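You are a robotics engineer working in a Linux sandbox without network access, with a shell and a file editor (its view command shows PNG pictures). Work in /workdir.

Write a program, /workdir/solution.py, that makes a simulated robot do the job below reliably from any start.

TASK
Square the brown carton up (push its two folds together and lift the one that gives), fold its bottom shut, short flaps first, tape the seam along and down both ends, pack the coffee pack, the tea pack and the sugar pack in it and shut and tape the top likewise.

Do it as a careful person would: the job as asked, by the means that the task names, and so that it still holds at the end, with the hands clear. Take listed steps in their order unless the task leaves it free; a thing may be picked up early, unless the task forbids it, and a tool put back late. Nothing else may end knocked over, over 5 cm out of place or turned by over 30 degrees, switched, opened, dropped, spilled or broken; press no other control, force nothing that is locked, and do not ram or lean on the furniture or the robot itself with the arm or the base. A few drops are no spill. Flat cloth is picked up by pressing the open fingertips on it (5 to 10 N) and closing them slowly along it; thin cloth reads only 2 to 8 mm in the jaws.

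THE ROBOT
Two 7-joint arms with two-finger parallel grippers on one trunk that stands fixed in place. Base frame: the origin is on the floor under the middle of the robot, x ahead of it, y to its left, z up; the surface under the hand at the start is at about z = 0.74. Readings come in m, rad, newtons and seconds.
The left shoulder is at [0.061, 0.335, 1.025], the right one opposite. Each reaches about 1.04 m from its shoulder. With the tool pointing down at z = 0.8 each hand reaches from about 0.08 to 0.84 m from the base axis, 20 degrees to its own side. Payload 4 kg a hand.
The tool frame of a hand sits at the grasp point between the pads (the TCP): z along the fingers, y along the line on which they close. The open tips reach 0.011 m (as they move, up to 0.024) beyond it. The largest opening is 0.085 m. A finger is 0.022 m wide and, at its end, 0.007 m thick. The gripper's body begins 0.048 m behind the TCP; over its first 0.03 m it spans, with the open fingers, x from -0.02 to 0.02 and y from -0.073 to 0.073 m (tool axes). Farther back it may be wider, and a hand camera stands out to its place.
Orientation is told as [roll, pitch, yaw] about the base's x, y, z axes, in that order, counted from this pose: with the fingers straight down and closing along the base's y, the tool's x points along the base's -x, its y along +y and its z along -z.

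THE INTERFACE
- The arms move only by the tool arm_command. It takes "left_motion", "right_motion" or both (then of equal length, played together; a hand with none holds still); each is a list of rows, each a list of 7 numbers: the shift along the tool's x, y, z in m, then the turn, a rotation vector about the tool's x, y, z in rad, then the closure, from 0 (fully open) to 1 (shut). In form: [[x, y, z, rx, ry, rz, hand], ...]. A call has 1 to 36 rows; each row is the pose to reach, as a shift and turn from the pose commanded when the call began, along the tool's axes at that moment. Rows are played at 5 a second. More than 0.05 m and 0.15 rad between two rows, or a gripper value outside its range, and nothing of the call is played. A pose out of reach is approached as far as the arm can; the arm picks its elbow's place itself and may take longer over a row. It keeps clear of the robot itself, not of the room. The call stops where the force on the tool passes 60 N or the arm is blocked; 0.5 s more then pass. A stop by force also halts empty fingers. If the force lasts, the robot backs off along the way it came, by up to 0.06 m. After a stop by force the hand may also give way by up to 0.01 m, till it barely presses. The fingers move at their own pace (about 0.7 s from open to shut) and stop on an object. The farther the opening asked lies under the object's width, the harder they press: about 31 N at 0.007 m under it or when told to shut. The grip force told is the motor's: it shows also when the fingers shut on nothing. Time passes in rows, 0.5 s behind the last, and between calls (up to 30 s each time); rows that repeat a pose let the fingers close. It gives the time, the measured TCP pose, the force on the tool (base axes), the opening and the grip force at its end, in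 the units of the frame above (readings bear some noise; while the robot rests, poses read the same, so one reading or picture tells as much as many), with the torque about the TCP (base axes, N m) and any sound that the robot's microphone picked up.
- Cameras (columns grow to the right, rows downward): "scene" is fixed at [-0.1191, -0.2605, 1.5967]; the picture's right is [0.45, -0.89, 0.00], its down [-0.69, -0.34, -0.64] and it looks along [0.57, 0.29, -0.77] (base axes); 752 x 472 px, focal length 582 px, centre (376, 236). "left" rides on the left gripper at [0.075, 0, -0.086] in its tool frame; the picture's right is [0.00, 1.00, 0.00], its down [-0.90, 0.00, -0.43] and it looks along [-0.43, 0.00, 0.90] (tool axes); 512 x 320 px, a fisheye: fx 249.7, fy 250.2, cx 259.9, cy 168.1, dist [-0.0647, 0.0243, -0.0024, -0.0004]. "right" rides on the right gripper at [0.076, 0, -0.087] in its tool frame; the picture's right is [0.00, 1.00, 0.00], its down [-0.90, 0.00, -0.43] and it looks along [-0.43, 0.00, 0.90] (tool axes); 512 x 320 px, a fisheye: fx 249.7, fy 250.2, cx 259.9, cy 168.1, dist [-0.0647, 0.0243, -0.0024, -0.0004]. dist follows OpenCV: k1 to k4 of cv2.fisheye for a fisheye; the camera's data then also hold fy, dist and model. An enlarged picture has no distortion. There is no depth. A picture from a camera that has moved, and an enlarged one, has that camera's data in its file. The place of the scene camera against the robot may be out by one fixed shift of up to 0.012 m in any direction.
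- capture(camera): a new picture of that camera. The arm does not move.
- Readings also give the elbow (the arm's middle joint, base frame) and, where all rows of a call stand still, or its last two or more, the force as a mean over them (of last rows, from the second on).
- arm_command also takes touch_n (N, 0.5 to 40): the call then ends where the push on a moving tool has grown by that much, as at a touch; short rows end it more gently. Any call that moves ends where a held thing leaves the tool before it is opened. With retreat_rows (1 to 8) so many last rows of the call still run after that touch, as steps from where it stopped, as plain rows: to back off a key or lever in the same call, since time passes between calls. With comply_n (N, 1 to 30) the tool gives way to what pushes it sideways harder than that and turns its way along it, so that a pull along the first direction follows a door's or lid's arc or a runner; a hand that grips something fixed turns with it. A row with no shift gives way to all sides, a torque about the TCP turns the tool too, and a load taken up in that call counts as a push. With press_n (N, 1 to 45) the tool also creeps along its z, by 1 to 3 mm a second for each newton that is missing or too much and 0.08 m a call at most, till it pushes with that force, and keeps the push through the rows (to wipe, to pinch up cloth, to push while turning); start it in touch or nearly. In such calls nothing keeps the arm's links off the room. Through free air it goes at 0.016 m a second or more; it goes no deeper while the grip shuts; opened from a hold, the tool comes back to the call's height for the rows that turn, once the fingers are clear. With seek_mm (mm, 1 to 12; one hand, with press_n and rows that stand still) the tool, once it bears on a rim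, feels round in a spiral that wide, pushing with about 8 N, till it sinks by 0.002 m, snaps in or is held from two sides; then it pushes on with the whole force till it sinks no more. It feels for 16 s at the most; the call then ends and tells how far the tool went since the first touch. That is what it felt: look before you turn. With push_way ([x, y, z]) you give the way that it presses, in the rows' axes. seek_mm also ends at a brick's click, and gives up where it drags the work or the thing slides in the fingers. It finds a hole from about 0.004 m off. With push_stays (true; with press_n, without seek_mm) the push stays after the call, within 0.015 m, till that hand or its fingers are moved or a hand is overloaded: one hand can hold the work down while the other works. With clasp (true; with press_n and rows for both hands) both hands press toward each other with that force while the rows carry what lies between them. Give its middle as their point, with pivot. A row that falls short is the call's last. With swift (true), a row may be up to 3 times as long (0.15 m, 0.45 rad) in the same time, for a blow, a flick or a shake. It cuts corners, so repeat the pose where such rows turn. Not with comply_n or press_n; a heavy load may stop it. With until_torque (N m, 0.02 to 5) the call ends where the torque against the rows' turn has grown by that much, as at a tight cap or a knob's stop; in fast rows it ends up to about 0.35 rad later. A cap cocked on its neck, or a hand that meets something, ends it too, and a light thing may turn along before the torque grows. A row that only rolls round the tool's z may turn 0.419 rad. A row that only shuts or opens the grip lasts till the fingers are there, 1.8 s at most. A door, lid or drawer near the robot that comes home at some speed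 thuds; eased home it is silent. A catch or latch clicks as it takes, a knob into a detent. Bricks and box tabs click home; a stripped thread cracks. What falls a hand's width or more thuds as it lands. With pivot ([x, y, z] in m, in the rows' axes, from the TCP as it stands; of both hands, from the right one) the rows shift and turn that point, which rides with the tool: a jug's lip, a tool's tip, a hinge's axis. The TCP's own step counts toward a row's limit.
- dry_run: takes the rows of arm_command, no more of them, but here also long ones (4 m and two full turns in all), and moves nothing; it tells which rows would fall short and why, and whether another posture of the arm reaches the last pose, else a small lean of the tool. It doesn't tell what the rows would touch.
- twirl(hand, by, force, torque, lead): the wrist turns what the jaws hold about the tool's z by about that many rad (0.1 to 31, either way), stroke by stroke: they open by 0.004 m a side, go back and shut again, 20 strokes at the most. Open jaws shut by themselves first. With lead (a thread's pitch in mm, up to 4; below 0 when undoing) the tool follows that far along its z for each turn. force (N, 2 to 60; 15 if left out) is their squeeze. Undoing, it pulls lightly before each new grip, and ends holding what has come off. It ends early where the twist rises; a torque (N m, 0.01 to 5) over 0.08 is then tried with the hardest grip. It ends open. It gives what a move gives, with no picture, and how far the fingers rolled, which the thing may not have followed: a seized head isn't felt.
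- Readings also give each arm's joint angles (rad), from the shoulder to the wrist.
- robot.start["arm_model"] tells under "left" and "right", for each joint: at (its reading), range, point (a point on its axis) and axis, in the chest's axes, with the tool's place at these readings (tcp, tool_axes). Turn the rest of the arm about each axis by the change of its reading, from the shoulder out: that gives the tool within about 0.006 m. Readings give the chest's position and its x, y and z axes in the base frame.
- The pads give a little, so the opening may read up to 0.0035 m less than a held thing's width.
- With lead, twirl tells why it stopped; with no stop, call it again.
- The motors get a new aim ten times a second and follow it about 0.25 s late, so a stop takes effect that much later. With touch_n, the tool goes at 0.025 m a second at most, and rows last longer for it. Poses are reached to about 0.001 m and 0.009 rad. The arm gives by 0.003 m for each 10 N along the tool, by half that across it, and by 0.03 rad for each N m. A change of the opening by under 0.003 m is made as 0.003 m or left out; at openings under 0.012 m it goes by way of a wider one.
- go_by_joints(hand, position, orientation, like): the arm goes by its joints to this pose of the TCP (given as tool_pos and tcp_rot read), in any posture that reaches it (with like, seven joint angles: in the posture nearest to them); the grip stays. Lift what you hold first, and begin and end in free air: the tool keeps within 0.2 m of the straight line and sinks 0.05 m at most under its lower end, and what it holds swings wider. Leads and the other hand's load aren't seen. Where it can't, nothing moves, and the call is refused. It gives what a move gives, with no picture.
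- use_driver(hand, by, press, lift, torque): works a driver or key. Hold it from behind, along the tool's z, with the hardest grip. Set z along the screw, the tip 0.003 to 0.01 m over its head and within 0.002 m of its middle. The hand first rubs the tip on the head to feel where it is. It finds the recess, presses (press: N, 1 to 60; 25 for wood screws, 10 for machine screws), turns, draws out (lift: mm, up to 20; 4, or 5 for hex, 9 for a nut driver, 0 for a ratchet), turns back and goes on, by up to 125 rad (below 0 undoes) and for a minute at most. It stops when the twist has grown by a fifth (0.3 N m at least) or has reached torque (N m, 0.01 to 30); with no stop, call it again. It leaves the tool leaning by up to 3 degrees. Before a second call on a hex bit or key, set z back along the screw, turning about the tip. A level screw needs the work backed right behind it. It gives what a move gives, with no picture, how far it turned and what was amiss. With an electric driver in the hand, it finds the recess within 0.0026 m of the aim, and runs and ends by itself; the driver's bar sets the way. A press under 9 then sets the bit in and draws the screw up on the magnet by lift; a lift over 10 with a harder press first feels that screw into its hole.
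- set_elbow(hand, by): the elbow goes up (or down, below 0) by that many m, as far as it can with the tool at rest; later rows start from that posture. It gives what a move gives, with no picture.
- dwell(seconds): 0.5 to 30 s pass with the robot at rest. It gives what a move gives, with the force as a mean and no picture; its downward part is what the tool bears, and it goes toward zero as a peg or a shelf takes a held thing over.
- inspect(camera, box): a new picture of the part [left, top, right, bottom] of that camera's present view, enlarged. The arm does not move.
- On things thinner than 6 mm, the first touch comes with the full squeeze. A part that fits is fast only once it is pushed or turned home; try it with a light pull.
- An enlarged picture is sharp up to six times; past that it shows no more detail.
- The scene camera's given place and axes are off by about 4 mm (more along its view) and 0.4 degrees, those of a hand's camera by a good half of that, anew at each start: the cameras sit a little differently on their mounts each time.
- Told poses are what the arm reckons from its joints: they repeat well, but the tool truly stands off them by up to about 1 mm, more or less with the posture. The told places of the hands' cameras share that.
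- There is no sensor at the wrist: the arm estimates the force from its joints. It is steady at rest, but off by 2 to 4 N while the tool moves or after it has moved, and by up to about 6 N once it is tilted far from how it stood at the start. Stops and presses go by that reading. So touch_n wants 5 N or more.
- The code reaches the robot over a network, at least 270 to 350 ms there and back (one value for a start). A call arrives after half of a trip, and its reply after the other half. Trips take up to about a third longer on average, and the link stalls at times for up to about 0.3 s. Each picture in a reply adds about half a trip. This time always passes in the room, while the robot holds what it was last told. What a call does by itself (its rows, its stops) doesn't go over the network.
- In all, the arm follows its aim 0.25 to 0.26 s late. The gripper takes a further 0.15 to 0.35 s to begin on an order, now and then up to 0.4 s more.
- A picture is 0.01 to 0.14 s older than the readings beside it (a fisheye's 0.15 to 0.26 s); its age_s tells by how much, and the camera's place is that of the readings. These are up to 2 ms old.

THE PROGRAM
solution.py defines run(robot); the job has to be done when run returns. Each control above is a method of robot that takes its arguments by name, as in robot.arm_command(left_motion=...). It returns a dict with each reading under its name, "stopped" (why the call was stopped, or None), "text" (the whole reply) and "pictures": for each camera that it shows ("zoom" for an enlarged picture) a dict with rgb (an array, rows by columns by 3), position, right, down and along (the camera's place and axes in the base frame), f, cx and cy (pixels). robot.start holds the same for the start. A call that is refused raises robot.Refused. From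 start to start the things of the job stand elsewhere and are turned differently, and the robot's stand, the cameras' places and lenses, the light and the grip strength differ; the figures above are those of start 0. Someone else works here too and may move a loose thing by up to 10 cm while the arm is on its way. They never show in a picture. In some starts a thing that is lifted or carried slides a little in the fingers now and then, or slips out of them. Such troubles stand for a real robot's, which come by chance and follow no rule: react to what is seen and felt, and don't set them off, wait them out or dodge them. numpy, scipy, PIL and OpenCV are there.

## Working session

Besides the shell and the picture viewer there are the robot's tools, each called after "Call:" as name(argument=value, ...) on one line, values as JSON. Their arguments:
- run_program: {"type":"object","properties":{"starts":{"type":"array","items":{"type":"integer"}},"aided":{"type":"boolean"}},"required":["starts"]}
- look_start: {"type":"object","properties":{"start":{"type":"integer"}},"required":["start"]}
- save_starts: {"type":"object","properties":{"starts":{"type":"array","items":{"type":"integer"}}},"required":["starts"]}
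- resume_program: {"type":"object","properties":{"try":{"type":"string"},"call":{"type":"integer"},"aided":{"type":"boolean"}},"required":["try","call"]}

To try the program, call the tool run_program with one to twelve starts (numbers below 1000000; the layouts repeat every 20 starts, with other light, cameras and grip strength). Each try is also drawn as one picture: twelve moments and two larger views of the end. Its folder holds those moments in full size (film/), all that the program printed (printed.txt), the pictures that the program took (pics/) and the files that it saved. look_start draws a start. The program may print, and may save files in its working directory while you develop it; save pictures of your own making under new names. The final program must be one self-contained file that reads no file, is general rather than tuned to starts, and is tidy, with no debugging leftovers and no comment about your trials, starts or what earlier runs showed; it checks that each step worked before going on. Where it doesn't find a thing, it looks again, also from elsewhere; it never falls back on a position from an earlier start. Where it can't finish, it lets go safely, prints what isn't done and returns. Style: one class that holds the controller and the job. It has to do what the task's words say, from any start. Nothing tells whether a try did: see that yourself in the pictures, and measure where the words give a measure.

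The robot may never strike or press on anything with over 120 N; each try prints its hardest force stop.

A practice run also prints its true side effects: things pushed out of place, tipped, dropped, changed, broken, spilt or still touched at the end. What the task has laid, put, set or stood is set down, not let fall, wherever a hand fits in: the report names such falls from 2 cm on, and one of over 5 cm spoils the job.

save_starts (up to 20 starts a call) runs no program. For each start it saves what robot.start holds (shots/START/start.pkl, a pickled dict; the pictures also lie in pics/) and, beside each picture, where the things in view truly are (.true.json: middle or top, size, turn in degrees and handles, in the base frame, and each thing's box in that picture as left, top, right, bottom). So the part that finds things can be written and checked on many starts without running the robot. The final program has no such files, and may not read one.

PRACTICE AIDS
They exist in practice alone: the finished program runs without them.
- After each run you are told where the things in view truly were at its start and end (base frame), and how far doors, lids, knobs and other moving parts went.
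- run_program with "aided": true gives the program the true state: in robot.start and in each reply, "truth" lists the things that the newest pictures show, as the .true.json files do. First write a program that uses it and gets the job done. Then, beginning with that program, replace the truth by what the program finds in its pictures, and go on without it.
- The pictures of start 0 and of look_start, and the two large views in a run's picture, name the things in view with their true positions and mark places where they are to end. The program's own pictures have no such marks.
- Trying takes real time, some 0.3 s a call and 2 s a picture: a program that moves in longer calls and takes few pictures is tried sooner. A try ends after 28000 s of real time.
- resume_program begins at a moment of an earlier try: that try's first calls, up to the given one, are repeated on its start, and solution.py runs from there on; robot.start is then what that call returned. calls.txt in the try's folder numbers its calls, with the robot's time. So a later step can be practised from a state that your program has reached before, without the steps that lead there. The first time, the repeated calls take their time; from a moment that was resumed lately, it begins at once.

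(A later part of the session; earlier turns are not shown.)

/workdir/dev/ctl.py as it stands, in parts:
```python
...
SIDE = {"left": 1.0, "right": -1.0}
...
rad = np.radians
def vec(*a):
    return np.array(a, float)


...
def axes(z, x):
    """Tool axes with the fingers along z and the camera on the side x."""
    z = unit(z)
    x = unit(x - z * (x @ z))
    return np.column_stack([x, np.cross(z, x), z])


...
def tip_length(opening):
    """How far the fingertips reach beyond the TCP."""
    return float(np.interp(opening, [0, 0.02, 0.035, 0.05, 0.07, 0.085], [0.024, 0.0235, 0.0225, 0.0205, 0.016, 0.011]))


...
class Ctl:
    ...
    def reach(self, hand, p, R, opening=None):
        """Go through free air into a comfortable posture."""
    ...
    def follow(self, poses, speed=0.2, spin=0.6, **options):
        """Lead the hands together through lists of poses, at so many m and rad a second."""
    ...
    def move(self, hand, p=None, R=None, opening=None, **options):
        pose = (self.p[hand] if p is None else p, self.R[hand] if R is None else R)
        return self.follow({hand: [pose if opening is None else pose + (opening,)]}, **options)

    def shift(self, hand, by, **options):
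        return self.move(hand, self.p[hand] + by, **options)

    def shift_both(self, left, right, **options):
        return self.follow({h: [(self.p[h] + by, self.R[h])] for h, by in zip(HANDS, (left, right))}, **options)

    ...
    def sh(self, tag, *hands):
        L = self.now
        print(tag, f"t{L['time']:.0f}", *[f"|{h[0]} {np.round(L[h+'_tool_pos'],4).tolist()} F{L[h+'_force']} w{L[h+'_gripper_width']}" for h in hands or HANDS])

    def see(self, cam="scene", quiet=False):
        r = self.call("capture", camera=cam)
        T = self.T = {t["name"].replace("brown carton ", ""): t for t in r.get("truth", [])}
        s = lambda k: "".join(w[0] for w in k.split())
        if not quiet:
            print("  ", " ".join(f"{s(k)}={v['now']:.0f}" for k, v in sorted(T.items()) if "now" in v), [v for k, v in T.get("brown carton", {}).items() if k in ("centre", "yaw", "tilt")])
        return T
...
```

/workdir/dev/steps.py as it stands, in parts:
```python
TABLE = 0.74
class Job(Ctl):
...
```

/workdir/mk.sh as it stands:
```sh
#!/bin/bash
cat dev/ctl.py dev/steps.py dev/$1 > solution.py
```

View /workdir/start0/pics/000_scene.png

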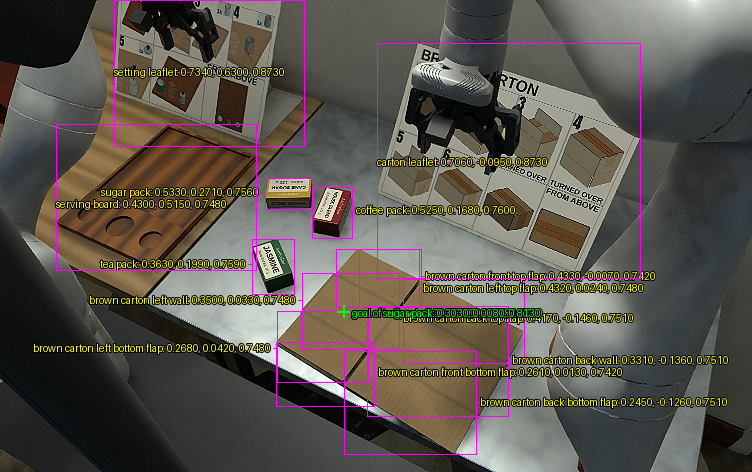

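```bash
cd /workdir && cat tmp/layouts.txt | cut -c1-260; cat lib.py v.py; cat dev/e2.py; ls runs; cat shots/5/pics/000_scene.true.json | head -c 3000
```

```text
START 0 [0.5893, 0.5035, 0.9842] [0.4511, -0.087, 1.071] [0.0001, 0.0001, 1.0247] [-0.1191 -0.2605  1.5967]
    brown carton [0.347, 0.003, 0.742] [0.2, 0.101, 0.004] -96.0 [0.74, 0.743]
    coffee pack [0.525, 0.168, 0.76] [0.09, 0.052, 0.04] -167.0 [0.74, 0.78]
    brown carton inside [0.303, 0.008, 0.813] [0.188, 0.128] -96.0 None
    tea pack [0.363, 0.199, 0.759] [0.085, 0.05, 0.038] -129.0 [0.74, 0.778]
    sugar pack [0.533, 0.271, 0.756] [0.088, 0.054, 0.032] 118.0 [0.74, 0.772]
    setting leaflet [0.734, 0.63, 0.873] [0.42, 0.193, 0.265] -90.0 [0.74, 1.005]
    serving board [0.43, 0.515, 0.748] [0.236, 0.33, 0.016] -90.0 [0.74, 0.756]
    carton leaflet [0.706, -0.095, 0.873] [0.42, 0.193, 0.265] -94.0 [0.74, 1.005]
START 1 [0.53, 0.1188, 1.0181] [0.4457, -0.3101, 1.0755] [-0.0001, 0.0002, 1.0248] [0.0858 0.2835 1.5658]
    brown carton [0.387, -0.133, 0.742] [0.2, 0.101, 0.004] -69.0 [0.74, 0.743]
    coffee pack [0.378, 0.068, 0.76] [0.09, 0.052, 0.04] 88.0 [0.74, 0.78]
    brown carton inside [0.346, -0.149, 0.813] [0.188, 0.128] -69.0 None
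    tea pack [0.363, 0.184, 0.759] [0.085, 0.05, 0.038] -127.0 [0.74, 0.778]
    sugar pack [0.497, 0.082, 0.756] [0.088, 0.054, 0.032] 101.0 [0.74, 0.772]
    carton leaflet [0.745, -0.108, 0.873] [0.42, 0.193, 0.265] -98.0 [0.74, 1.005]
    red tape gun [0.53, -0.482, 0.769] [0.307, 0.125, 0.058] 3.0 [0.74, 0.798]
    serving board [0.48, 0.415, 0.748] [0.236, 0.33, 0.016] -90.0 [0.74, 0.756]
START 2 [0.4774, 0.2592, 1.0136] [0.4495, -0.0976, 1.0687] [0.0, -0.0001, 1.0248] [ 0.4297 -0.5513  1.5042]
    brown carton [0.597, -0.014, 0.742] [0.2, 0.101, 0.004] -86.0 [0.74, 0.743]
    coffee pack [0.437, 0.176, 0.76] [0.09, 0.052, 0.04] 91.0 [0.74, 0.78]
    brown carton inside [0.552, -0.017, 0.813] [0.188, 0.128] -86.0 None
    tea pack [0.696, 0.23, 0.759] [0.085, 0.05, 0.038] -75.0 [0.74, 0.778]
    sugar pack [0.563, 0.228, 0.756] [0.088, 0.054, 0.032] -179.0 [0.74, 0.772]
    serving board [0.58, 0.515, 0.748] [0.236, 0.33, 0.016] -90.0 [0.74, 0.756]
    red tape gun [0.537, -0.336, 0.769] [0.307, 0.125, 0.058] 3.0 [0.74, 0.798]
START 3 [0.4532, 0.0773, 1.0737] [0.4878, -0.3935, 0.9968] [-0.0001, -0.0001, 1.0248] [-0.0109 -0.9758  2.1904]
    brown carton [0.479, -0.249, 0.742] [0.2, 0.101, 0.004] -82.0 [0.74, 0.743]
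    coffee pack [0.444, 0.13, 0.76] [0.09, 0.052, 0.04] -164.0 [0.74, 0.78]
    brown carton inside [0.434, -0.256, 0.813] [0.188, 0.128] -82.0 None
    tea pack [0.608, -0.086, 0.759] [0.085, 0.05, 0.038] 145.0 [0.74, 0.778]
    sugar pack [0.475, -0.058, 0.756] [0.088, 0.054, 0.032] 156.0 [0.74, 0.772]
    red tape gun [0.521, -0.583, 0.769] [0.307, 0.125, 0.058] 1.0 [0.74, 0.798]
    carton leaflet [0.826, -0.232, 0.873] [0.42, 0.193, 0.265] -91.0 [0.74, 1.005]
    serving board [0.53, 0.365, 0.748] [0.236, 0.33, 0.016] -90.0 [0.74, 0.756]
START 4 [0.5305, 0.1166, 1.0058] [0.5151, -0.2994, 1.005] [0.0001, 0.0, 1.0248] [ 0.1183 -0.8571  1.7755]
    brown carton [0.477, -0.167, 0.742] [0.2, 0.101, 0.004] -113.0 [0.74, 0.743]
    coffee pack [0.404, 0.046, 0.76] [0.09, 0.052, 0.04] 16.0 [0.74, 0.78]
    brown carton inside [0.436, -0.15, 0.813] [0.188, 0.128] -113.0 None
    tea pack [0.351, 0.186, 0.759] [0.085, 0.05, 0.038] 96.0 [0.74, 0.778]
    sugar pack [0.51, 0.113, 0.756] [0.088, 0.054, 0.032] -91.0 [0.74, 0.772]
    red tape gun [0.493, -0.504, 0.769] [0.307, 0.125, 0.058] 16.0 [0.74, 0.798]
START 5 [0.4768, 0.2599, 1.0375] [0.5082, -0.1933, 1.0164] [-0.0, 0.0, 1.0249] [0.1143 0.0684 1.6647]
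    brown carton [0.446, -0.056, 0.742] [0.2, 0.101, 0.004] -76.0 [0.74, 0.743]
    coffee pack [0.324, 0.219, 0.76] [0.09, 0.052, 0.04] 125.0 [0.74, 0.78]
    brown carton inside [0.403, -0.067, 0.813] [0.188, 0.128] -76.0 None
    tea pack [0.453, 0.131, 0.759] [0.085, 0.05, 0.038] -40.0 [0.74, 0.778]
    sugar pack [0.668, 0.156, 0.756] [0.088, 0.054, 0.032] 117.0 [0.74, 0.772]
    carton leaflet [0.766, -0.149, 0.873] [0.42, 0.193, 0.265] -92.0 [0.74, 1.005]
    red tape gun [0.457, -0.407, 0.769] [0.307, 0.125, 0.058] 0.0 [0.74, 0.798]
    serving board [0.48, 0.465, 0.748] [0.236, 0.33, 0.016] -90.0 [0.74, 0.756]
START 6 [0.4242, 0.179, 1.0744] [0.4993, -0.2144, 1.0116] [0.0001, -0.0, 1.025] [ 0.2483 -0.6656  1.4692]
    coffee pack [0.494, 0.106, 0.76] [0.09, 0.052, 0.04] 6.0 [0.74, 0.78]
    brown carton inside [0.535, -0.136, 0.813] [0.188, 0.128] -115.0 None
    tea pack [0.492, 0.198, 0.759] [0.085, 0.05, 0.038] -88.0 [0.74, 0.778]
    sugar pack [0.655, 0.046, 0.756] [0.088, 0.054, 0.032] 102.0 [0.74, 0.772]
    carton leaflet [0.834, -0.185, 0.873] [0.42, 0.193, 0.265] -90.0 [0.74, 1.005]
START 7 [0.5034, 0.2044, 1.0359] [0.5404, -0.3183, 0.9803] [0.0001, -0.0, 1.0249] [ 0.3827 -0.7182  1.4043]
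    brown carton [0.493, -0.123, 0.742] [0.2, 0.101, 0.004] -54.0 [0.74, 0.743]
    coffee pack [0.43, 0.086, 0.76] [0.09, 0.052, 0.04] -125.0 [0.74, 0.78]
    brown carton inside [0.456, -0.149, 0.813] [0.188, 0.128] -54.0 None
    tea pack [0.608, 0.074, 0.759] [0.085, 0.05, 0.038] 173.0 [0.74, 0.778]
    sugar pack [0.652, 0.199, 0.756] [0.088, 0.054, 0.032] 62.0 [0.74, 0.772]
    red tape gun [0.68, -0.52, 0.769] [0.307, 0.125, 0.058] 9.0 [0.74, 0.798]
START 8 [0.48, 0.2555, 1.0228] [0.5177, -0.1654, 0.979] [0.0001, -0.0001, 1.025] [ 0.3695 -0.6195  1.4648]
    brown carton [0.551, -0.068, 0.742] [0.2, 0.101, 0.004] -81.0 [0.74, 0.743]
    coffee pack [0.409, 0.087, 0.76] [0.09, 0.052, 0.04] 87.0 [0.74, 0.78]
    brown carton inside [0.507, -0.075, 0.813] [0.188, 0.128] -81.0 None
    tea pack [0.469, 0.196, 0.759] [0.085, 0.05, 0.038] -149.0 [0.74, 0.778]
    sugar pack [0.679, 0.097, 0.756] [0.088, 0.054, 0.032] -84.0 [0.74, 0.772]
START 9 [0.5496, 0.3023, 0.987] [0.434, -0.1516, 1.0484] [-0.0001, -0.0001, 1.0249] [0.1281 0.5247 1.4853]
    brown carton [0.442, -0.033, 0.742] [0.2, 0.101, 0.004] -54.0 [0.74, 0.743]
    coffee pack [0.518, 0.15, 0.76] [0.09, 0.052, 0.04] -46.0 [0.74, 0.78]
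    brown carton inside [0.406, -0.059, 0.813] [0.188, 0.128] -54.0 None
    tea pack [0.654, 0.247, 0.759] [0.085, 0.05, 0.038] 115.0 [0.74, 0.778]
    sugar pack [0.639, 0.12, 0.756] [0.088, 0.054, 0.032] 24.0 [0.74, 0.772]
    serving board [0.53, 0.465, 0.748] [0.236, 0.33, 0.016] -90.0 [0.74, 0.756]
    setting leaflet [0.834, 0.58, 0.873] [0.42, 0.193, 0.265] -90.0 [0.74, 1.005]
    carton leaflet [0.822, -0.099, 0.873] [0.42, 0.193, 0.265] -92.0 [0.74, 1.005]
START 10 [0.5186, 0.1617, 0.9896] [0.4818, -0.2511, 1.0204] [-0.0001, 0.0001, 1.0247] [ 0.1494 -0.7367  1.3847]
    brown carton [0.411, -0.113, 0.742] [0.2, 0.101, 0.004] -87.0 [0.74, 0.743]
    coffee pack [0.395, 0.167, 0.76] [0.09, 0.052, 0.04] 95.0 [0.74, 0.78]
    brown carton inside [0.366, -0.115, 0.813] [0.188, 0.128] -87.0 None
    tea pack [0.556, 0.083, 0.759] [0.085, 0.05, 0.038] 105.0 [0.74, 0.778]
    sugar pack [0.683, 0.17, 0.756] [0.088, 0.054, 0.032] 131.0 [0.74, 0.772]
    serving board [0.53, 0.415, 0.748] [0.236, 0.33, 0.016] -90.0 [0.74, 0.756]
START 11 [0.5208, 0.155, 1.0061] [0.5549, -0.2851, 0.9837] [0.0002, -0.0001, 1.0247] [0.3548 0.0587 1.6495]
    coffee pack [0.476, 0.044, 0.76] [0.09, 0.052, 0.04] -29.0 [0.74, 0.78]
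    brown carton inside [0.609, -0.11, 0.813] [0.188, 0.128] -131.0 None
    tea pack [0.638, 0.1, 0.759] [0.085, 0.05, 0.038] -83.0 [0.74, 0.778]
    sugar pack [0.743, 0.047, 0.756] [0.088, 0.054, 0.032] 76.0 [0.74, 0.772]
    red tape gun [0.599, -0.511, 0.769] [0.307, 0.125, 0.058] 10.0 [0.74, 0.798]
    serving board [0.63, 0.365, 0.748] [0.236, 0.33, 0.016] -90.0 [0.74, 0.756]
    carton leaflet [0.896, -0.244, 0.873] [0.42, 0.193, 0.265] -96.0 [0.74, 1.005]
START 12 [0.4794, 0.2564, 1.0247] [0.4961, -0.2224, 1.0661] [-0.0001, 0.0001, 1.0247] [-0.3623 -1.3498  2.278 ]
    brown carton [0.547, -0.066, 0.742] [0.2, 0.101, 0.004] -103.0 [0.74, 0.743]
    coffee pack [0.369, 0.11, 0.76] [0.09, 0.052, 0.04] 2.0 [0.74, 0.78]
    brown carton inside [0.504, -0.056, 0.813] [0.188, 0.128] -103.0 None
    tea pack [0.356, 0.227, 0.759] [0.085, 0.05, 0.038] 166.0 [0.74, 0.778]
    sugar pack [0.531, 0.14, 0.756] [0.088, 0.054, 0.032] -40.0 [0.74, 0.772]
    red tape gun [0.507, -0.392, 0.769] [0.307, 0.125, 0.058] 25.0 [0.74, 0.798]
    serving board [0.48, 0.465, 0.748] [0.236, 0.33, 0.016] -90.0 [0.74, 0.756]
    carton leaflet [0.784, -0.135, 0.873] [0.42, 0.193, 0.265] -90.0 [0.74, 1.005]
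START 13 [0.4951, 0.2238, 1.0199] [0.4342, -0.1511, 1.0662] [-0.0002, 0.0001, 1.0249] [ 0.0912 -0.9429  1.5706]
    brown carton [0.538, -0.104, 0.742] [0.2, 0.101, 0.004] -110.0 [0.74, 0.743]
    coffee pack [0.442, 0.057, 0.76] [0.09, 0.052, 0.04] -172.0 [0.74, 0.78]
    brown carton inside [0.496, -0.088, 0.813] [0.188, 0.128] -110.0 None
    tea pack [0.487, 0.193, 0.759] [0.085, 0.05, 0.038] 65.0 [0.74, 0.778]
    sugar pack [0.678, 0.146, 0.756] [0.088, 0.054, 0.032] -170.0 [0.74, 0.772]
    serving board [0.53, 0.415, 0.748] [0.236, 0.33, 0.016] -90.0 [0.74, 0.756]
START 14 [0.5085, 0.1906, 1.0235] [0.4915, -0.2325, 0.9923] [-0.0001, 0.0, 1.0246] [-3.0000e-04  3.4350e-01  1.4883e+00]
    brown carton [0.495, -0.093, 0.742] [0.2, 0.101, 0.004] -93.0 [0.74, 0.743]
    coffee pack [0.385, 0.126, 0.76] [0.09, 0.052, 0.04] 52.0 [0.74, 0.78]
    brown carton inside [0.451, -0.09, 0.813] [0.188, 0.128] -93.0 None
    tea pack [0.458, 0.24, 0.759] [0.085, 0.05, 0.038] 15.0 [0.74, 0.778]
    sugar pack [0.652, 0.224, 0.756] [0.088, 0.054, 0.032] -135.0 [0.74, 0.772]
    red tape gun [0.626, -0.451, 0.769] [0.307, 0.125, 0.058] 5.0 [0.74, 0.798]
    carton leaflet [0.765, -0.076, 0.873] [0.42, 0.193, 0.265] -84.0 [0.74, 1.005]
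    serving board [0.53, 0.465, 0.748] [0.236, 0.33, 0.016] -90.0 [0.74, 0.756]
START 15 [0.4442, 0.1182, 1.0514] [0.5089, -0.3668, 1.0333] [-0.0, -0.0, 1.025] [ 0.0457 -0.7519  1.4975]
    brown carton [0.444, -0.155, 0.742] [0.2, 0.101, 0.004] -100.0 [0.74, 0.743]
    coffee pack [0.368, 0.005, 0.76] [0.09, 0.052, 0.04] 171.0 [0.74, 0.78]
    brown carton inside [0.4, -0.147, 0.813] [0.188, 0.128] -100.0 None
    tea pack [0.556, 0.065, 0.759] [0.085, 0.05, 0.038] -80.0 [0.74, 0.778]
    sugar pack [0.346, 0.099, 0.756] [0.088, 0.054, 0.032] 10.0 [0.74, 0.772]
    carton leaflet [0.752, -0.384, 0.873] [0.42, 0.193, 0.265] -89.0 [0.74, 1.005]
    red tape gun [0.466, -0.589, 0.769] [0.307, 0.125, 0.058] 12.0 [0.74, 0.798]
    serving board [0.48, 0.315, 0.748] [0.236, 0.33, 0.016] -90.0 [0.74, 0.756]
START 16 [0.5093, 0.1896, 1.0458] [0.4262, -0.1723, 1.0668] [-0.0, 0.0001, 1.0249] [ 0.0927 -0.6391  1.3863]
    brown carton [0.49, -0.103, 0.742] [0.2, 0.101, 0.004] -100.0 [0.74, 0.743]
    coffee pack [0.34, 0.184, 0.76] [0.09, 0.052, 0.04] 42.0 [0.74, 0.78]
    brown carton inside [0.446, -0.096, 0.813] [0.188, 0.128] -100.0 None
    tea pack [0.445, 0.08, 0.759] [0.085, 0.05, 0.038] 96.0 [0.74, 0.778]
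    sugar pack [0.553, 0.088, 0.756] [0.088, 0.054, 0.032] -145.0 [0.74, 0.772]
START 17 [0.501, 0.2116, 1.0486] [0.4436, -0.1221, 1.0404] [-0.0002, -0.0, 1.0248] [ 0.2154 -0.9721  1.5712]
    brown carton [0.54, -0.069, 0.742] [0.2, 0.101, 0.004] -91.0 [0.74, 0.743]
    coffee pack [0.39, 0.178, 0.76] [0.09, 0.052, 0.04] 109.0 [0.74, 0.78]
    brown carton inside [0.496, -0.068, 0.813] [0.188, 0.128] -91.0 None
    tea pack [0.508, 0.192, 0.759] [0.085, 0.05, 0.038] -45.0 [0.74, 0.778]
    sugar pack [0.732, 0.132, 0.756] [0.088, 0.054, 0.032] 21.0 [0.74, 0.772]
START 18 [0.5352, 0.0933, 0.9747] [0.4587, -0.2915, 1.0226] [0.0, -0.0002, 1.0249] [0.1071 0.3475 1.5177]
    brown carton [0.442, -0.145, 0.742] [0.2, 0.101, 0.004] -87.0 [0.74, 0.743]
    coffee pack [0.277, 0.098, 0.76] [0.09, 0.052, 0.04] 50.0 [0.74, 0.78]
    brown carton inside [0.398, -0.147, 0.813] [0.188, 0.128] -87.0 None
    tea pack [0.392, 0.074, 0.759] [0.085, 0.05, 0.038] 136.0 [0.74, 0.778]
    sugar pack [0.576, 0.069, 0.756] [0.088, 0.054, 0.032] 178.0 [0.74, 0.772]
    carton leaflet [0.701, -0.279, 0.873] [0.42, 0.193, 0.265] -91.0 [0.74, 1.005]
    red tape gun [0.423, -0.515, 0.769] [0.307, 0.125, 0.058] -9.0 [0.74, 0.798]
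    serving board [0.43, 0.365, 0.748] [0.236, 0.33, 0.016] -90.0 [0.74, 0.756]
START 19 [0.4639, 0.2824, 1.0424] [0.4989, -0.2159, 1.0133] [0.0002, 0.0001, 1.0246] [ 0.2887 -0.6503  1.4567]
    brown carton [0.458, -0.002, 0.742] [0.2, 0.101, 0.004] -81.0 [0.74, 0.743]
    coffee pack [0.4, 0.173, 0.76] [0.09, 0.052, 0.04] 105.0 [0.74, 0.78]
    brown carton inside [0.414, -0.01, 0.813] [0.188, 0.128] -81.0 None
    tea pack [0.643, 0.199, 0.759] [0.085, 0.05, 0.038] -14.0 [0.74, 0.778]
    sugar pack [0.666, -0.033, 0.756] [0.088, 0.054, 0.032] -90.0 [0.74, 0.772]
    red tape gun [0.552, -0.362, 0.769] [0.307, 0.125, 0.058] 5.0 [0.74, 0.798]
    serving board [0.53, 0.465, 0.748] [0.236, 0.33, 0.016] -90.0 [0.74, 0.756]
import json, numpy as np, cv2
from PIL import Image
def load(f):
    d=json.load(open(f.replace('.png','.json')))
    d={k:(np.array(v) if isinstance(v,list) else v) for k,v in d.items()}
    d['rgb']=np.array(Image.open(f).convert('RGB'))
    return d
def project(c,P):
    P=np.asarray(P,float); d=P-c['position']
    x=d@c['right']; y=d@c['down']; z=d@c['along']
    if c.get('model')=='fisheye':
        r=np.hypot(x,y); th=np.arctan2(r,z); k=c['dist']
        td=th*(1+k[0]*th**2+k[1]*th**4+k[2]*th**6+k[3]*th**8)
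        s=td/np.maximum(r,1e-9)
        return np.stack([c['cx']+c['f']*x*s,c['cy']+c['fy']*y*s],-1)
    return np.stack([c['cx']+c['f']*x/z,c['cy']+c['f']*y/z],-1)
def plane(c,O,U,V,w,h,res):
    u,v=np.meshgrid(np.arange(int(w/res))*res,np.arange(int(h/res))*res)
    P=np.array(O)+u[...,None]*np.array(U)+v[...,None]*np.array(V)
    q=project(c,P).astype(np.float32)
    return cv2.remap(c['rgb'],q[...,0],q[...,1],cv2.INTER_CUBIC)
def montage(fs,cols,out,scale=1):
    ims=[Image.open(f).convert('RGB') if isinstance(f,str) else Image.fromarray(f) for f in fs]
    w=max(i.width for i in ims);h=max(i.height for i in ims)
    W=Image.new('RGB',(w*cols,h*((len(ims)+cols-1)//cols)))
    for k,i in enumerate(ims): W.paste(i,((k%cols)*w,(k//cols)*h))
    if scale!=1: W=W.resize((int(W.width*scale),int(W.height*scale)),Image.LANCZOS)
    W.save(out)
import sys,glob
from lib import *
d=sorted(glob.glob('runs/*'))[-1] if sys.argv[1]=='.' else glob.glob('runs/'+sys.argv[1]+'*')[0]
f=[x for x in sorted(glob.glob(d+'/pics/*.png')) if not x.split('/')[-1].startswith('000')]
a=sys.argv[2:]+[None]*4
if a[0] and a[0]!='all': f=[x for x in f if any(k in x.split('/')[-1] for k in a[0].split(','))]
if a[3]: f=eval('f['+a[3]+']') if ':' in a[3] else [f[int(i)] for i in a[3].split(',')]
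print([x.split('/')[-1] for x in f])
montage(f,int(a[1] or 3),'tmp/a.png',float(a[2] or 1))
def run(robot):
    b=B(robot); T=b.truth(); c=T['brown carton']; yw=D(c['yaw'])
    u=-A(np.cos(yw),np.sin(yw),0); v=np.cross(u,Z)
    Apt=A(*c['centre'][:2],0.74)+0.1*u; Bpt=Apt-0.2*u; Cpt=Apt-0.34*u
    RL=frame(-Z,v)  # x = y cross z = v x -Z = +u : camera outward
    t=D(20)
    RR=frame(-Z*np.cos(t)+u*np.sin(t),-v)
    tipL=Apt+0.016*u+0.002*Z; tipR=Cpt-0.022*u+0.005*Z; e=.02
    reach(b,'left',tipL+0.15*Z,RL,.4); reach(b,'right',tipR+0.15*Z-RR[:,2]*e,RR,.4)
    b.move('left',tipL+0.04*Z); b.move('left',tipL+0.005*Z,v=0.003,touch_n=6); sh(b,'left','touch'); b.move('left',b.p['left']+0.002*Z)
    b.move('right',tipR+0.015*Z-RR[:,2]*e); b.move('right',tipR-0.01*Z-RR[:,2]*e,v=0.003,touch_n=6); sh(b,'right','touch'); b.move('right',b.p['right']+0.001*Z)
    for k in range(5):
        b.move('right',b.p['right']+0.004*u,v=0.002); sh(b,'right','push')
    ang(b)
    p0=b.p['right'].copy()
    for th in [5,10,20,30,45,60,75,90]:
        a=D(th); p=p0+0.135*((1-np.cos(a))*u+np.sin(a)*Z)
        b.move('right',p,v=0.008); sh(b,'right',str(th))
        if th in(10,45,90): ang(b)
    b.move('right',b.p['right']-0.1*u,v=0.01); ang(b)
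    b.take(robot.dwell(seconds=10)); ang(b)
002_start5
003_start2
004_start5
005_start5
006_start1
007_start1
008_start5
009_start5
010_start5
011_start5
012_start5
013_start5
{"time_s": 0.0, "things": [{"name": "brown carton", "centre": [0.446, -0.056, 0.742], "size": [0.2, 0.101, 0.004], "yaw": -76.0, "tilt": 0, "foot_top_z": [0.74, 0.743], "box": [351, 246, 464, 306]}, {"name": "coffee pack", "centre": [0.324, 0.219, 0.76], "size": [0.09, 0.052, 0.04], "yaw": 125.0, "tilt": 0, "foot_top_z": [0.74, 0.78], "box": [210, 315, 286, 388]}, {"name": "brown carton inside", "top": [0.403, -0.067, 0.813], "size": [0.188, 0.128], "yaw": -76.0}, {"name": "tea pack", "centre": [0.453, 0.131, 0.759], "size": [0.085, 0.05, 0.038], "yaw": -40.0, "tilt": 0, "foot_top_z": [0.74, 0.778], "box": [271, 226, 332, 294]}, {"name": "sugar pack", "centre": [0.668, 0.156, 0.756], "size": [0.088, 0.054, 0.032], "yaw": 117.0, "tilt": 0, "foot_top_z": [0.74, 0.772], "box": [243, 111, 308, 170]}, {"name": "brown carton back wall", "centre": [0.48, -0.191, 0.751], "moves": "turns", "axis": [-0.97, -0.24, 0.0], "pivot": [0.504, -0.288, 0.749], "now": 178.0, "shut_open": [90.0, 0.0], "box": [434, 172, 579, 272]}, {"name": "brown carton back top flap", "centre": [0.564, -0.17, 0.751], "handles": [[0.59, -0.164, 0.751]], "moves": "turns", "axis": [-0.24, 0.97, 0.0], "pivot": [0.529, -0.179, 0.751], "now": 0.0, "shut_open": [90.0, 0.0], "box": [419, 137, 546, 213]}, {"name": "brown carton back bottom flap", "centre": [0.396, -0.212, 0.751], "handles": [[0.378, -0.25, 0.751]], "moves": "turns", "axis": [0.24, -0.97, 0.0], "pivot": [0.431, -0.204, 0.751], "now": 0.0, "shut_open": [90.0, 0.0], "box": [464, 226, 599, 312]}, {"name": "brown carton front top flap", "centre": [0.53, -0.035, 0.742], "handles": [[0.556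, -0.028, 0.742]], "moves": "turns", "axis": [0.24, -0.97, 0.0], "pivot": [0.495, -0.043, 0.742], "now": 0.0, "shut_open": [90.0, 0.0], "box": [338, 178, 436, 243]}, {"name": "carton leaflet", "centre": [0.766, -0.149, 0.873], "size": [0.42, 0.193, 0.265], "yaw": -92.0, "tilt": 0, "foot_top_z": [0.74, 1.005], "box": [317, 0, 580, 134]}, {"name": "brown carton left wall", "centre": [0.438, -0.026, 0.748], "moves": "turns", "axis": [-0.97, -0.24, 0.0], "pivot": [0.456, -0.094, 0.749], "now": 2.0, "shut_open": [90.0, 0.0], "box": [352, 216, 461, 303]}, {"name": "red tape gun", "centre": [0.457, -0.407, 0.769], "size": [0.307, 0.125, 0.058], "yaw": 0.0, "tilt": 0, "foot_top_z": [0.74, 0.798], "handles": [[0.364, -0.425, 0.769]], "box": [596, 114, 702, 308]}, {"name": "brown carton left top flap", "centre": [0.518, -0.006, 0.748], "handles": [[0.545, 0.0, 0.748]], "moves": "turns", "axis": [-0.24, 0.97, -0.03], "pivot": [0.484, -0.015, 0.748], "now": 0.0, "shut_open": [90.0, 0.0], "box": [339, 179, 434, 247]}, {"name": "brown carton front bottom flap", "centre": [0.362, -0.077, 0.742], "handles": [[0.328, -0.052, 0.742]], "moves": "turns", "axis": [-0.24, 0.97, 0.0], "pivot": [0.397, -0.068, 0.742], "now": 0.0, "shut_open": [90.0, 0.0], "box": [379, 272, 516, 349]}, {"name": "brown carton left bottom flap", "centre": [0.359, -0.047, 0.748], "handles": 
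```

```bash
cd /workdir && cat > dev/r.py <<'EOF'
def run(robot):
    j=Job(robot); u=Y
    T=j.see(quiet=True); cc=T['brown carton']['centre']; print(cc, T['brown carton']['yaw'])
    A=vec(0.45,cc[1]+0.1,TABLE); B=A-0.2*u+0.0035*Z
    def finger(h,edge,t):
        o=SIDE[h]*u; R=axes(-Z*np.cos(t)-o*np.sin(t),o)
        return edge+0.011*R[:,0]-tip_length(.05)*R[:,2],R,0.05
    def stop(th,back=0,up=0):
        t=rad(np.interp(th,[40,110],[3,35]))
        h=0.001+0.022*np.sin(t)
        off=0.0035*np.sin(rad(min(th,90)))+max(0,(h-0.0035)*np.tan(rad(th-90))) if th>90 else 0.0035*np.sin(rad(th))
        return finger('left',A+(off+back)*u+(h+up)*Z,t)
    def push(th,back=0,up=0,r=0.131):
        a=rad(th); along=-np.cos(a)*u+np.sin(a)*Z; out=-np.sin(a)*u-np.cos(a)*Z
        t=rad(np.interp(th,[15,60],[-8,0]))
        e=B+0.14*along+0.0035*out-0.0055*Z if th<90 else B+r*along+0.0035*out
        if th<90: e=e-np.interp(th,[20,80],[0,0.0035])*Z
        return finger('right',e-back*u+up*Z,t)
    j.shift_both(0.04*Z,0.04*Z)
    j.shift('right',0.1*Z); j.reach('right',*push(3,0.015,0.15)[:2],0.05)
    j.follow({'left':[stop(0,0.01,0.04),stop(0,0.01,0.004)],'right':[push(3,0.015,0.04),push(3,0.015,0.004)]},speed=0.08)
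    j.follow({'left':[stop(0)],'right':[push(3,0.004)]},speed=0.02); j.sh('at')
    j.move('right',*push(3,-0.005),speed=0.02); j.sh('pre'); j.see()
    for ths in ([6,10],[15,20],[30,40],[50,60,70],[80,90,100]):
        j.follow({'left':[stop(t) for t in ths],'right':[push(t,-np.interp(t,[10,40],[0.005,0.003])) for t in ths]},speed=0.04); j.sh(ths[-1])
        if ths[-1] in (10,20,100): j.see()
    j.follow({'left':[stop(110)],'right':[push(110,-0.003,r=0.125)]},speed=0.04); j.sh(110); j.see()
    j.move('left',*stop(110,0.01),speed=0.01); j.sh('left off'); j.see()
    j.move('left',*stop(110,0.12,0.05)); j.see()
    ths=[115,120,125,130,135,140,145]
    j.follow({'right':[push(t,-0.002,r=np.interp(t,[110,145],[0.125,0.115])) for t in ths]},speed=0.04); j.sh(145); j.see()
    j.follow({'right':[push(t,-0.002,r=0.115) for t in range(140,79,-5)]},speed=0.04); j.sh(80); j.see()
EOF
./mk.sh r.py
```

```text
(no output)
```

Call:
resume_program(try="010_start5", call=25, aided=true)

```text
start 5: the program ran to its end; ended at 128 s after 27 calls; force stops 0; side effects: none; picture: runs/014_start5/film.png
truly, at the start (base frame, m): brown carton middle [0.446, -0.056, 0.742], turned -76.0 degrees; coffee pack middle [0.324, 0.219, 0.76], turned 125.0 degrees; brown carton inside top [0.403, -0.067, 0.813], turned -76.0 degrees; tea pack middle [0.453, 0.131, 0.759], turned -40.0 degrees; sugar pack middle [0.668, 0.156, 0.756], turned 117.0 degrees; brown carton back wall middle [0.48, -0.191, 0.751], turned to 178.0 degrees (shut 90.0, open 0.0); brown carton back top flap middle [0.564, -0.17, 0.751], turned to 0.0 degrees (shut 90.0, open 0.0); brown carton back bottom flap middle [0.396, -0.212, 0.751], turned to 0.0 degrees (shut 90.0, open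 0.0); brown carton front top flap middle [0.53, -0.035, 0.742], turned to 0.0 degrees (shut 90.0, open 0.0); carton leaflet middle [0.766, -0.149, 0.873], turned -92.0 degrees; brown carton left wall middle [0.438, -0.026, 0.748], turned to 2.0 degrees (shut 90.0, open 0.0); red tape gun middle [0.457, -0.407, 0.769], turned 0.0 degrees; brown carton left top flap middle [0.518, -0.006, 0.748], turned to 0.0 degrees (shut 90.0, open 0.0); brown carton front bottom flap middle [0.362, -0.077, 0.742], turned to 0.0 degrees (shut 90.0, open 0.0); brown carton left bottom flap middle [0.359, -0.047, 0.748], turned to 0.0 degrees (shut 90.0, open 0.0); serving board middle [0.48, 0.465, 0.748], turned -90.0 degrees
truly, at the end (base frame, m): brown carton middle [0.457, 0.069, 0.742], turned -86.0 degrees; coffee pack middle [0.324, 0.219, 0.76], turned 125.0 degrees; brown carton inside top [0.412, 0.066, 0.813], turned -86.0 degrees; tea pack middle [0.76, 0.201, 0.759], turned 0.0 degrees; sugar pack middle [0.668, 0.156, 0.756], turned 117.0 degrees; brown carton right wall middle [0.47, -0.1, 0.744], turned to 2.0 degrees (shut 90.0, open 0.0); brown carton back wall middle [0.468, -0.07, 0.751], turned to 178.0 degrees (shut 90.0, open 0.0); brown carton right bottom flap middle [0.388, -0.106, 0.744], turned to 0.4 degrees (shut 90.0, open 0.0); brown carton back bottom flap middle [0.382, -0.077, 0.751], turned to 0.0 degrees (shut 90.0, open 0.0); brown carton left wall middle [0.455, 0.1, 0.748], turned to 2.0 degrees (shut 90.0, open 0.0); brown carton right top flap middle [0.552, -0.094, 0.744], turned to 0.1 degrees (shut 90.0, open 0.0); brown carton left top flap middle [0.537, 0.106, 0.748], turned to 0.2 degrees (shut 90.0, open 0.0); brown carton back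 top flap middle [0.554, -0.063, 0.75], turned to 0.3 degrees (shut 90.0, open 0.0); brown carton left bottom flap middle [0.372, 0.093, 0.749], turned to -0.7 degrees (shut 90.0, open 0.0); brown carton front top flap middle [0.543, 0.076, 0.742], turned to 0.3 degrees (shut 90.0, open 0.0); serving board middle [0.48, 0.465, 0.748], turned -90.0 degrees
truly, parts that move: brown carton back wall turns from 90 (shut) to 0 (open) degrees: 178 at the start, 178 to 178 on the way, 178 at the end; brown carton back top flap turns from 90 (shut) to 0 (open) degrees: 0 at the start, 0 to 0.3 on the way, 0.3 at the end; brown carton back bottom flap turns from 90 (shut) to 0 (open) degrees: 0 at the start, 0 to 0 on the way, 0 at the end; brown carton front top flap turns from 90 (shut) to 0 (open) degrees: 0 at the start, 0 to 0.3 on the way, 0.3 at the end; brown carton left wall turns from 90 (shut) to 0 (open) degrees: 2 at the start, 2 to 2 on the way, 2 at the end; brown carton left top flap turns from 90 (shut) to 0 (open) degrees: 0 at the start, 0 to 0.2 on the way, 0.2 at the end; brown carton front bottom flap turns from 90 (shut) to 0 (open) degrees: 0 at the start, 0 to 1.4 on the way, 0.8 at the end; brown carton left bottom flap turns from 90 (shut) to 0 (open) degrees: 0 at the start, -1.3 to 0 on the way, -0.7 at the end
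 [0.4506, 0.1194, 0.7619] F[0.7, 1.6, 0.9] w0.05 |r [0.45, -0.2439, 0.763] F[0.7, -2.6, 0.4] w0.0503
pre t91 |l [0.451, 0.1222, 0.762] F[0.6, 4.5, -0.2] w0.0503 |r [0.4492, -0.2378, 0.7635] F[-0.1, -7.3, 1.3] w0.0503
   bbf=0 btf=0 bw=178 fbf=0 ftf=0 lbf=0 ltf=0 lw=2 rbf=-0 rtf=-0 rw=2 [[0.451, 0.011, 0.742], -90.0, 0]
10 t93 |l [0.4511, 0.123, 0.7618] F[0.6, 5.3, -0.5] w0.0503 |r [0.4489, -0.2366, 0.7803] F[-0.1, -5.9, -1.2] w0.0503
   bbf=0 btf=0 bw=178 fbf=0 ftf=0 lbf=0 ltf=0 lw=2 rbf=-0 rtf=-0 rw=2 [[0.451, 0.012, 0.747], -90.0, 3]
20 t95 |l [0.4509, 0.1247, 0.7621] F[0.2, 6.0, 0.3] w0.0503 |r [0.4491, -0.2327, 0.8043] F[-1.0, -8.4, -1.7] w0.0503
   bbf=0 btf=0 bw=178 fbf=0 ftf=0 lbf=0 ltf=0 lw=2 rbf=-0 rtf=-0 rw=2 [[0.45, 0.014, 0.754], -90.0, 7]
40 t97 |l [0.4509, 0.1312, 0.7618] F[0.8, 15.1, 1.6] w0.0503 |r [0.4492, -0.2185, 0.8466] F[0.2, -19.2, 3.2] w0.0503
   stop stopped in row 10 (right hand): the arm was blocked; the commanded pose is now the measured one
70 t101 |l [0.4522, 0.1484, 0.7632] F[0.4, 1.9, -1.7] w0.05 |r [0.4598, -0.1914, 0.8911] F[1.5, -1.8, 0.4] w0.05
   stop stopped in row 11 (right hand): the arm was blocked; the commanded pose is now the measured one
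100 t104 |l [0.4544, 0.1554, 0.7634] F[-0.9, 3.0, -0.6] w0.05 |r [0.4693, -0.1807, 0.901] F[1.6, -2.5, -0.8] w0.05
   bbf=0 btf=0 bw=178 fbf=0 ftf=0 lbf=0 ltf=0 lw=2 rbf=-0 rtf=-0 rw=2 [[0.46, 0.046, 0.785], -87.0, 24]
   stop stopped in row 11 (right hand): the arm was blocked; the commanded pose is now the measured one
110 t108 |l [0.4566, 0.1671, 0.7637] F[-1.0, 1.1, -0.3] w0.0503 |r [0.4759, -0.1696, 0.9022] F[0.7, -2.9, 0.2] w0.05
   bbf=0 btf=0 bw=178 fbf=1 ftf=0 lbf=-1 ltf=0 lw=2 rbf=-0 rtf=-0 rw=2 [[0.464, 0.057, 0.786], -86.0, 24]
left off t112 |l [0.4556, 0.1591, 0.7632] F[2.1, 21.0, 1.7] w0.0513 |r [0.4753, -0.1794, 0.9041] F[-1.1, -16.9, 7.8] w0.05
   bbf=0 btf=0 bw=178 fbf=1 ftf=0 lbf=-1 ltf=0 lw=2 rbf=-0 rtf=-0 rw=2 [[0.46, 0.045, 0.788], -86.0, 24]
   bbf=0 btf=0 bw=178 ftf=0 lbf=-1 ltf=0 lw=2 rbf=0 rtf=0 rw=2 [[0.457, 0.069, 0.742], -86.0, 0]
145 t121 |l [0.4506, 0.2562, 0.8134] F[-0.1, 0.4, -0.5] w0.05 |r [0.4493, -0.0061, 0.8352] F[0.5, -0.9, 0.3] w0.05
   bbf=0 btf=0 bw=178 fbf=1 ftf=0 lbf=-1 ltf=0 lw=2 rbf=0 rtf=0 rw=2 [[0.457, 0.069, 0.742], -86.0, 0]
80 t128 |l [0.4506, 0.2562, 0.8134] F[-0.1, 0.3, -0.5] w0.05 |r [0.4489, -0.1274, 0.8926] F[0.3, -0.6, 0.6] w0.05
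   bbf=0 btf=0 bw=178 ftf=0 lbf=-1 ltf=0 lw=2 rbf=0 rtf=0 rw=2 [[0.457, 0.069, 0.742], -86.0, 0]
```

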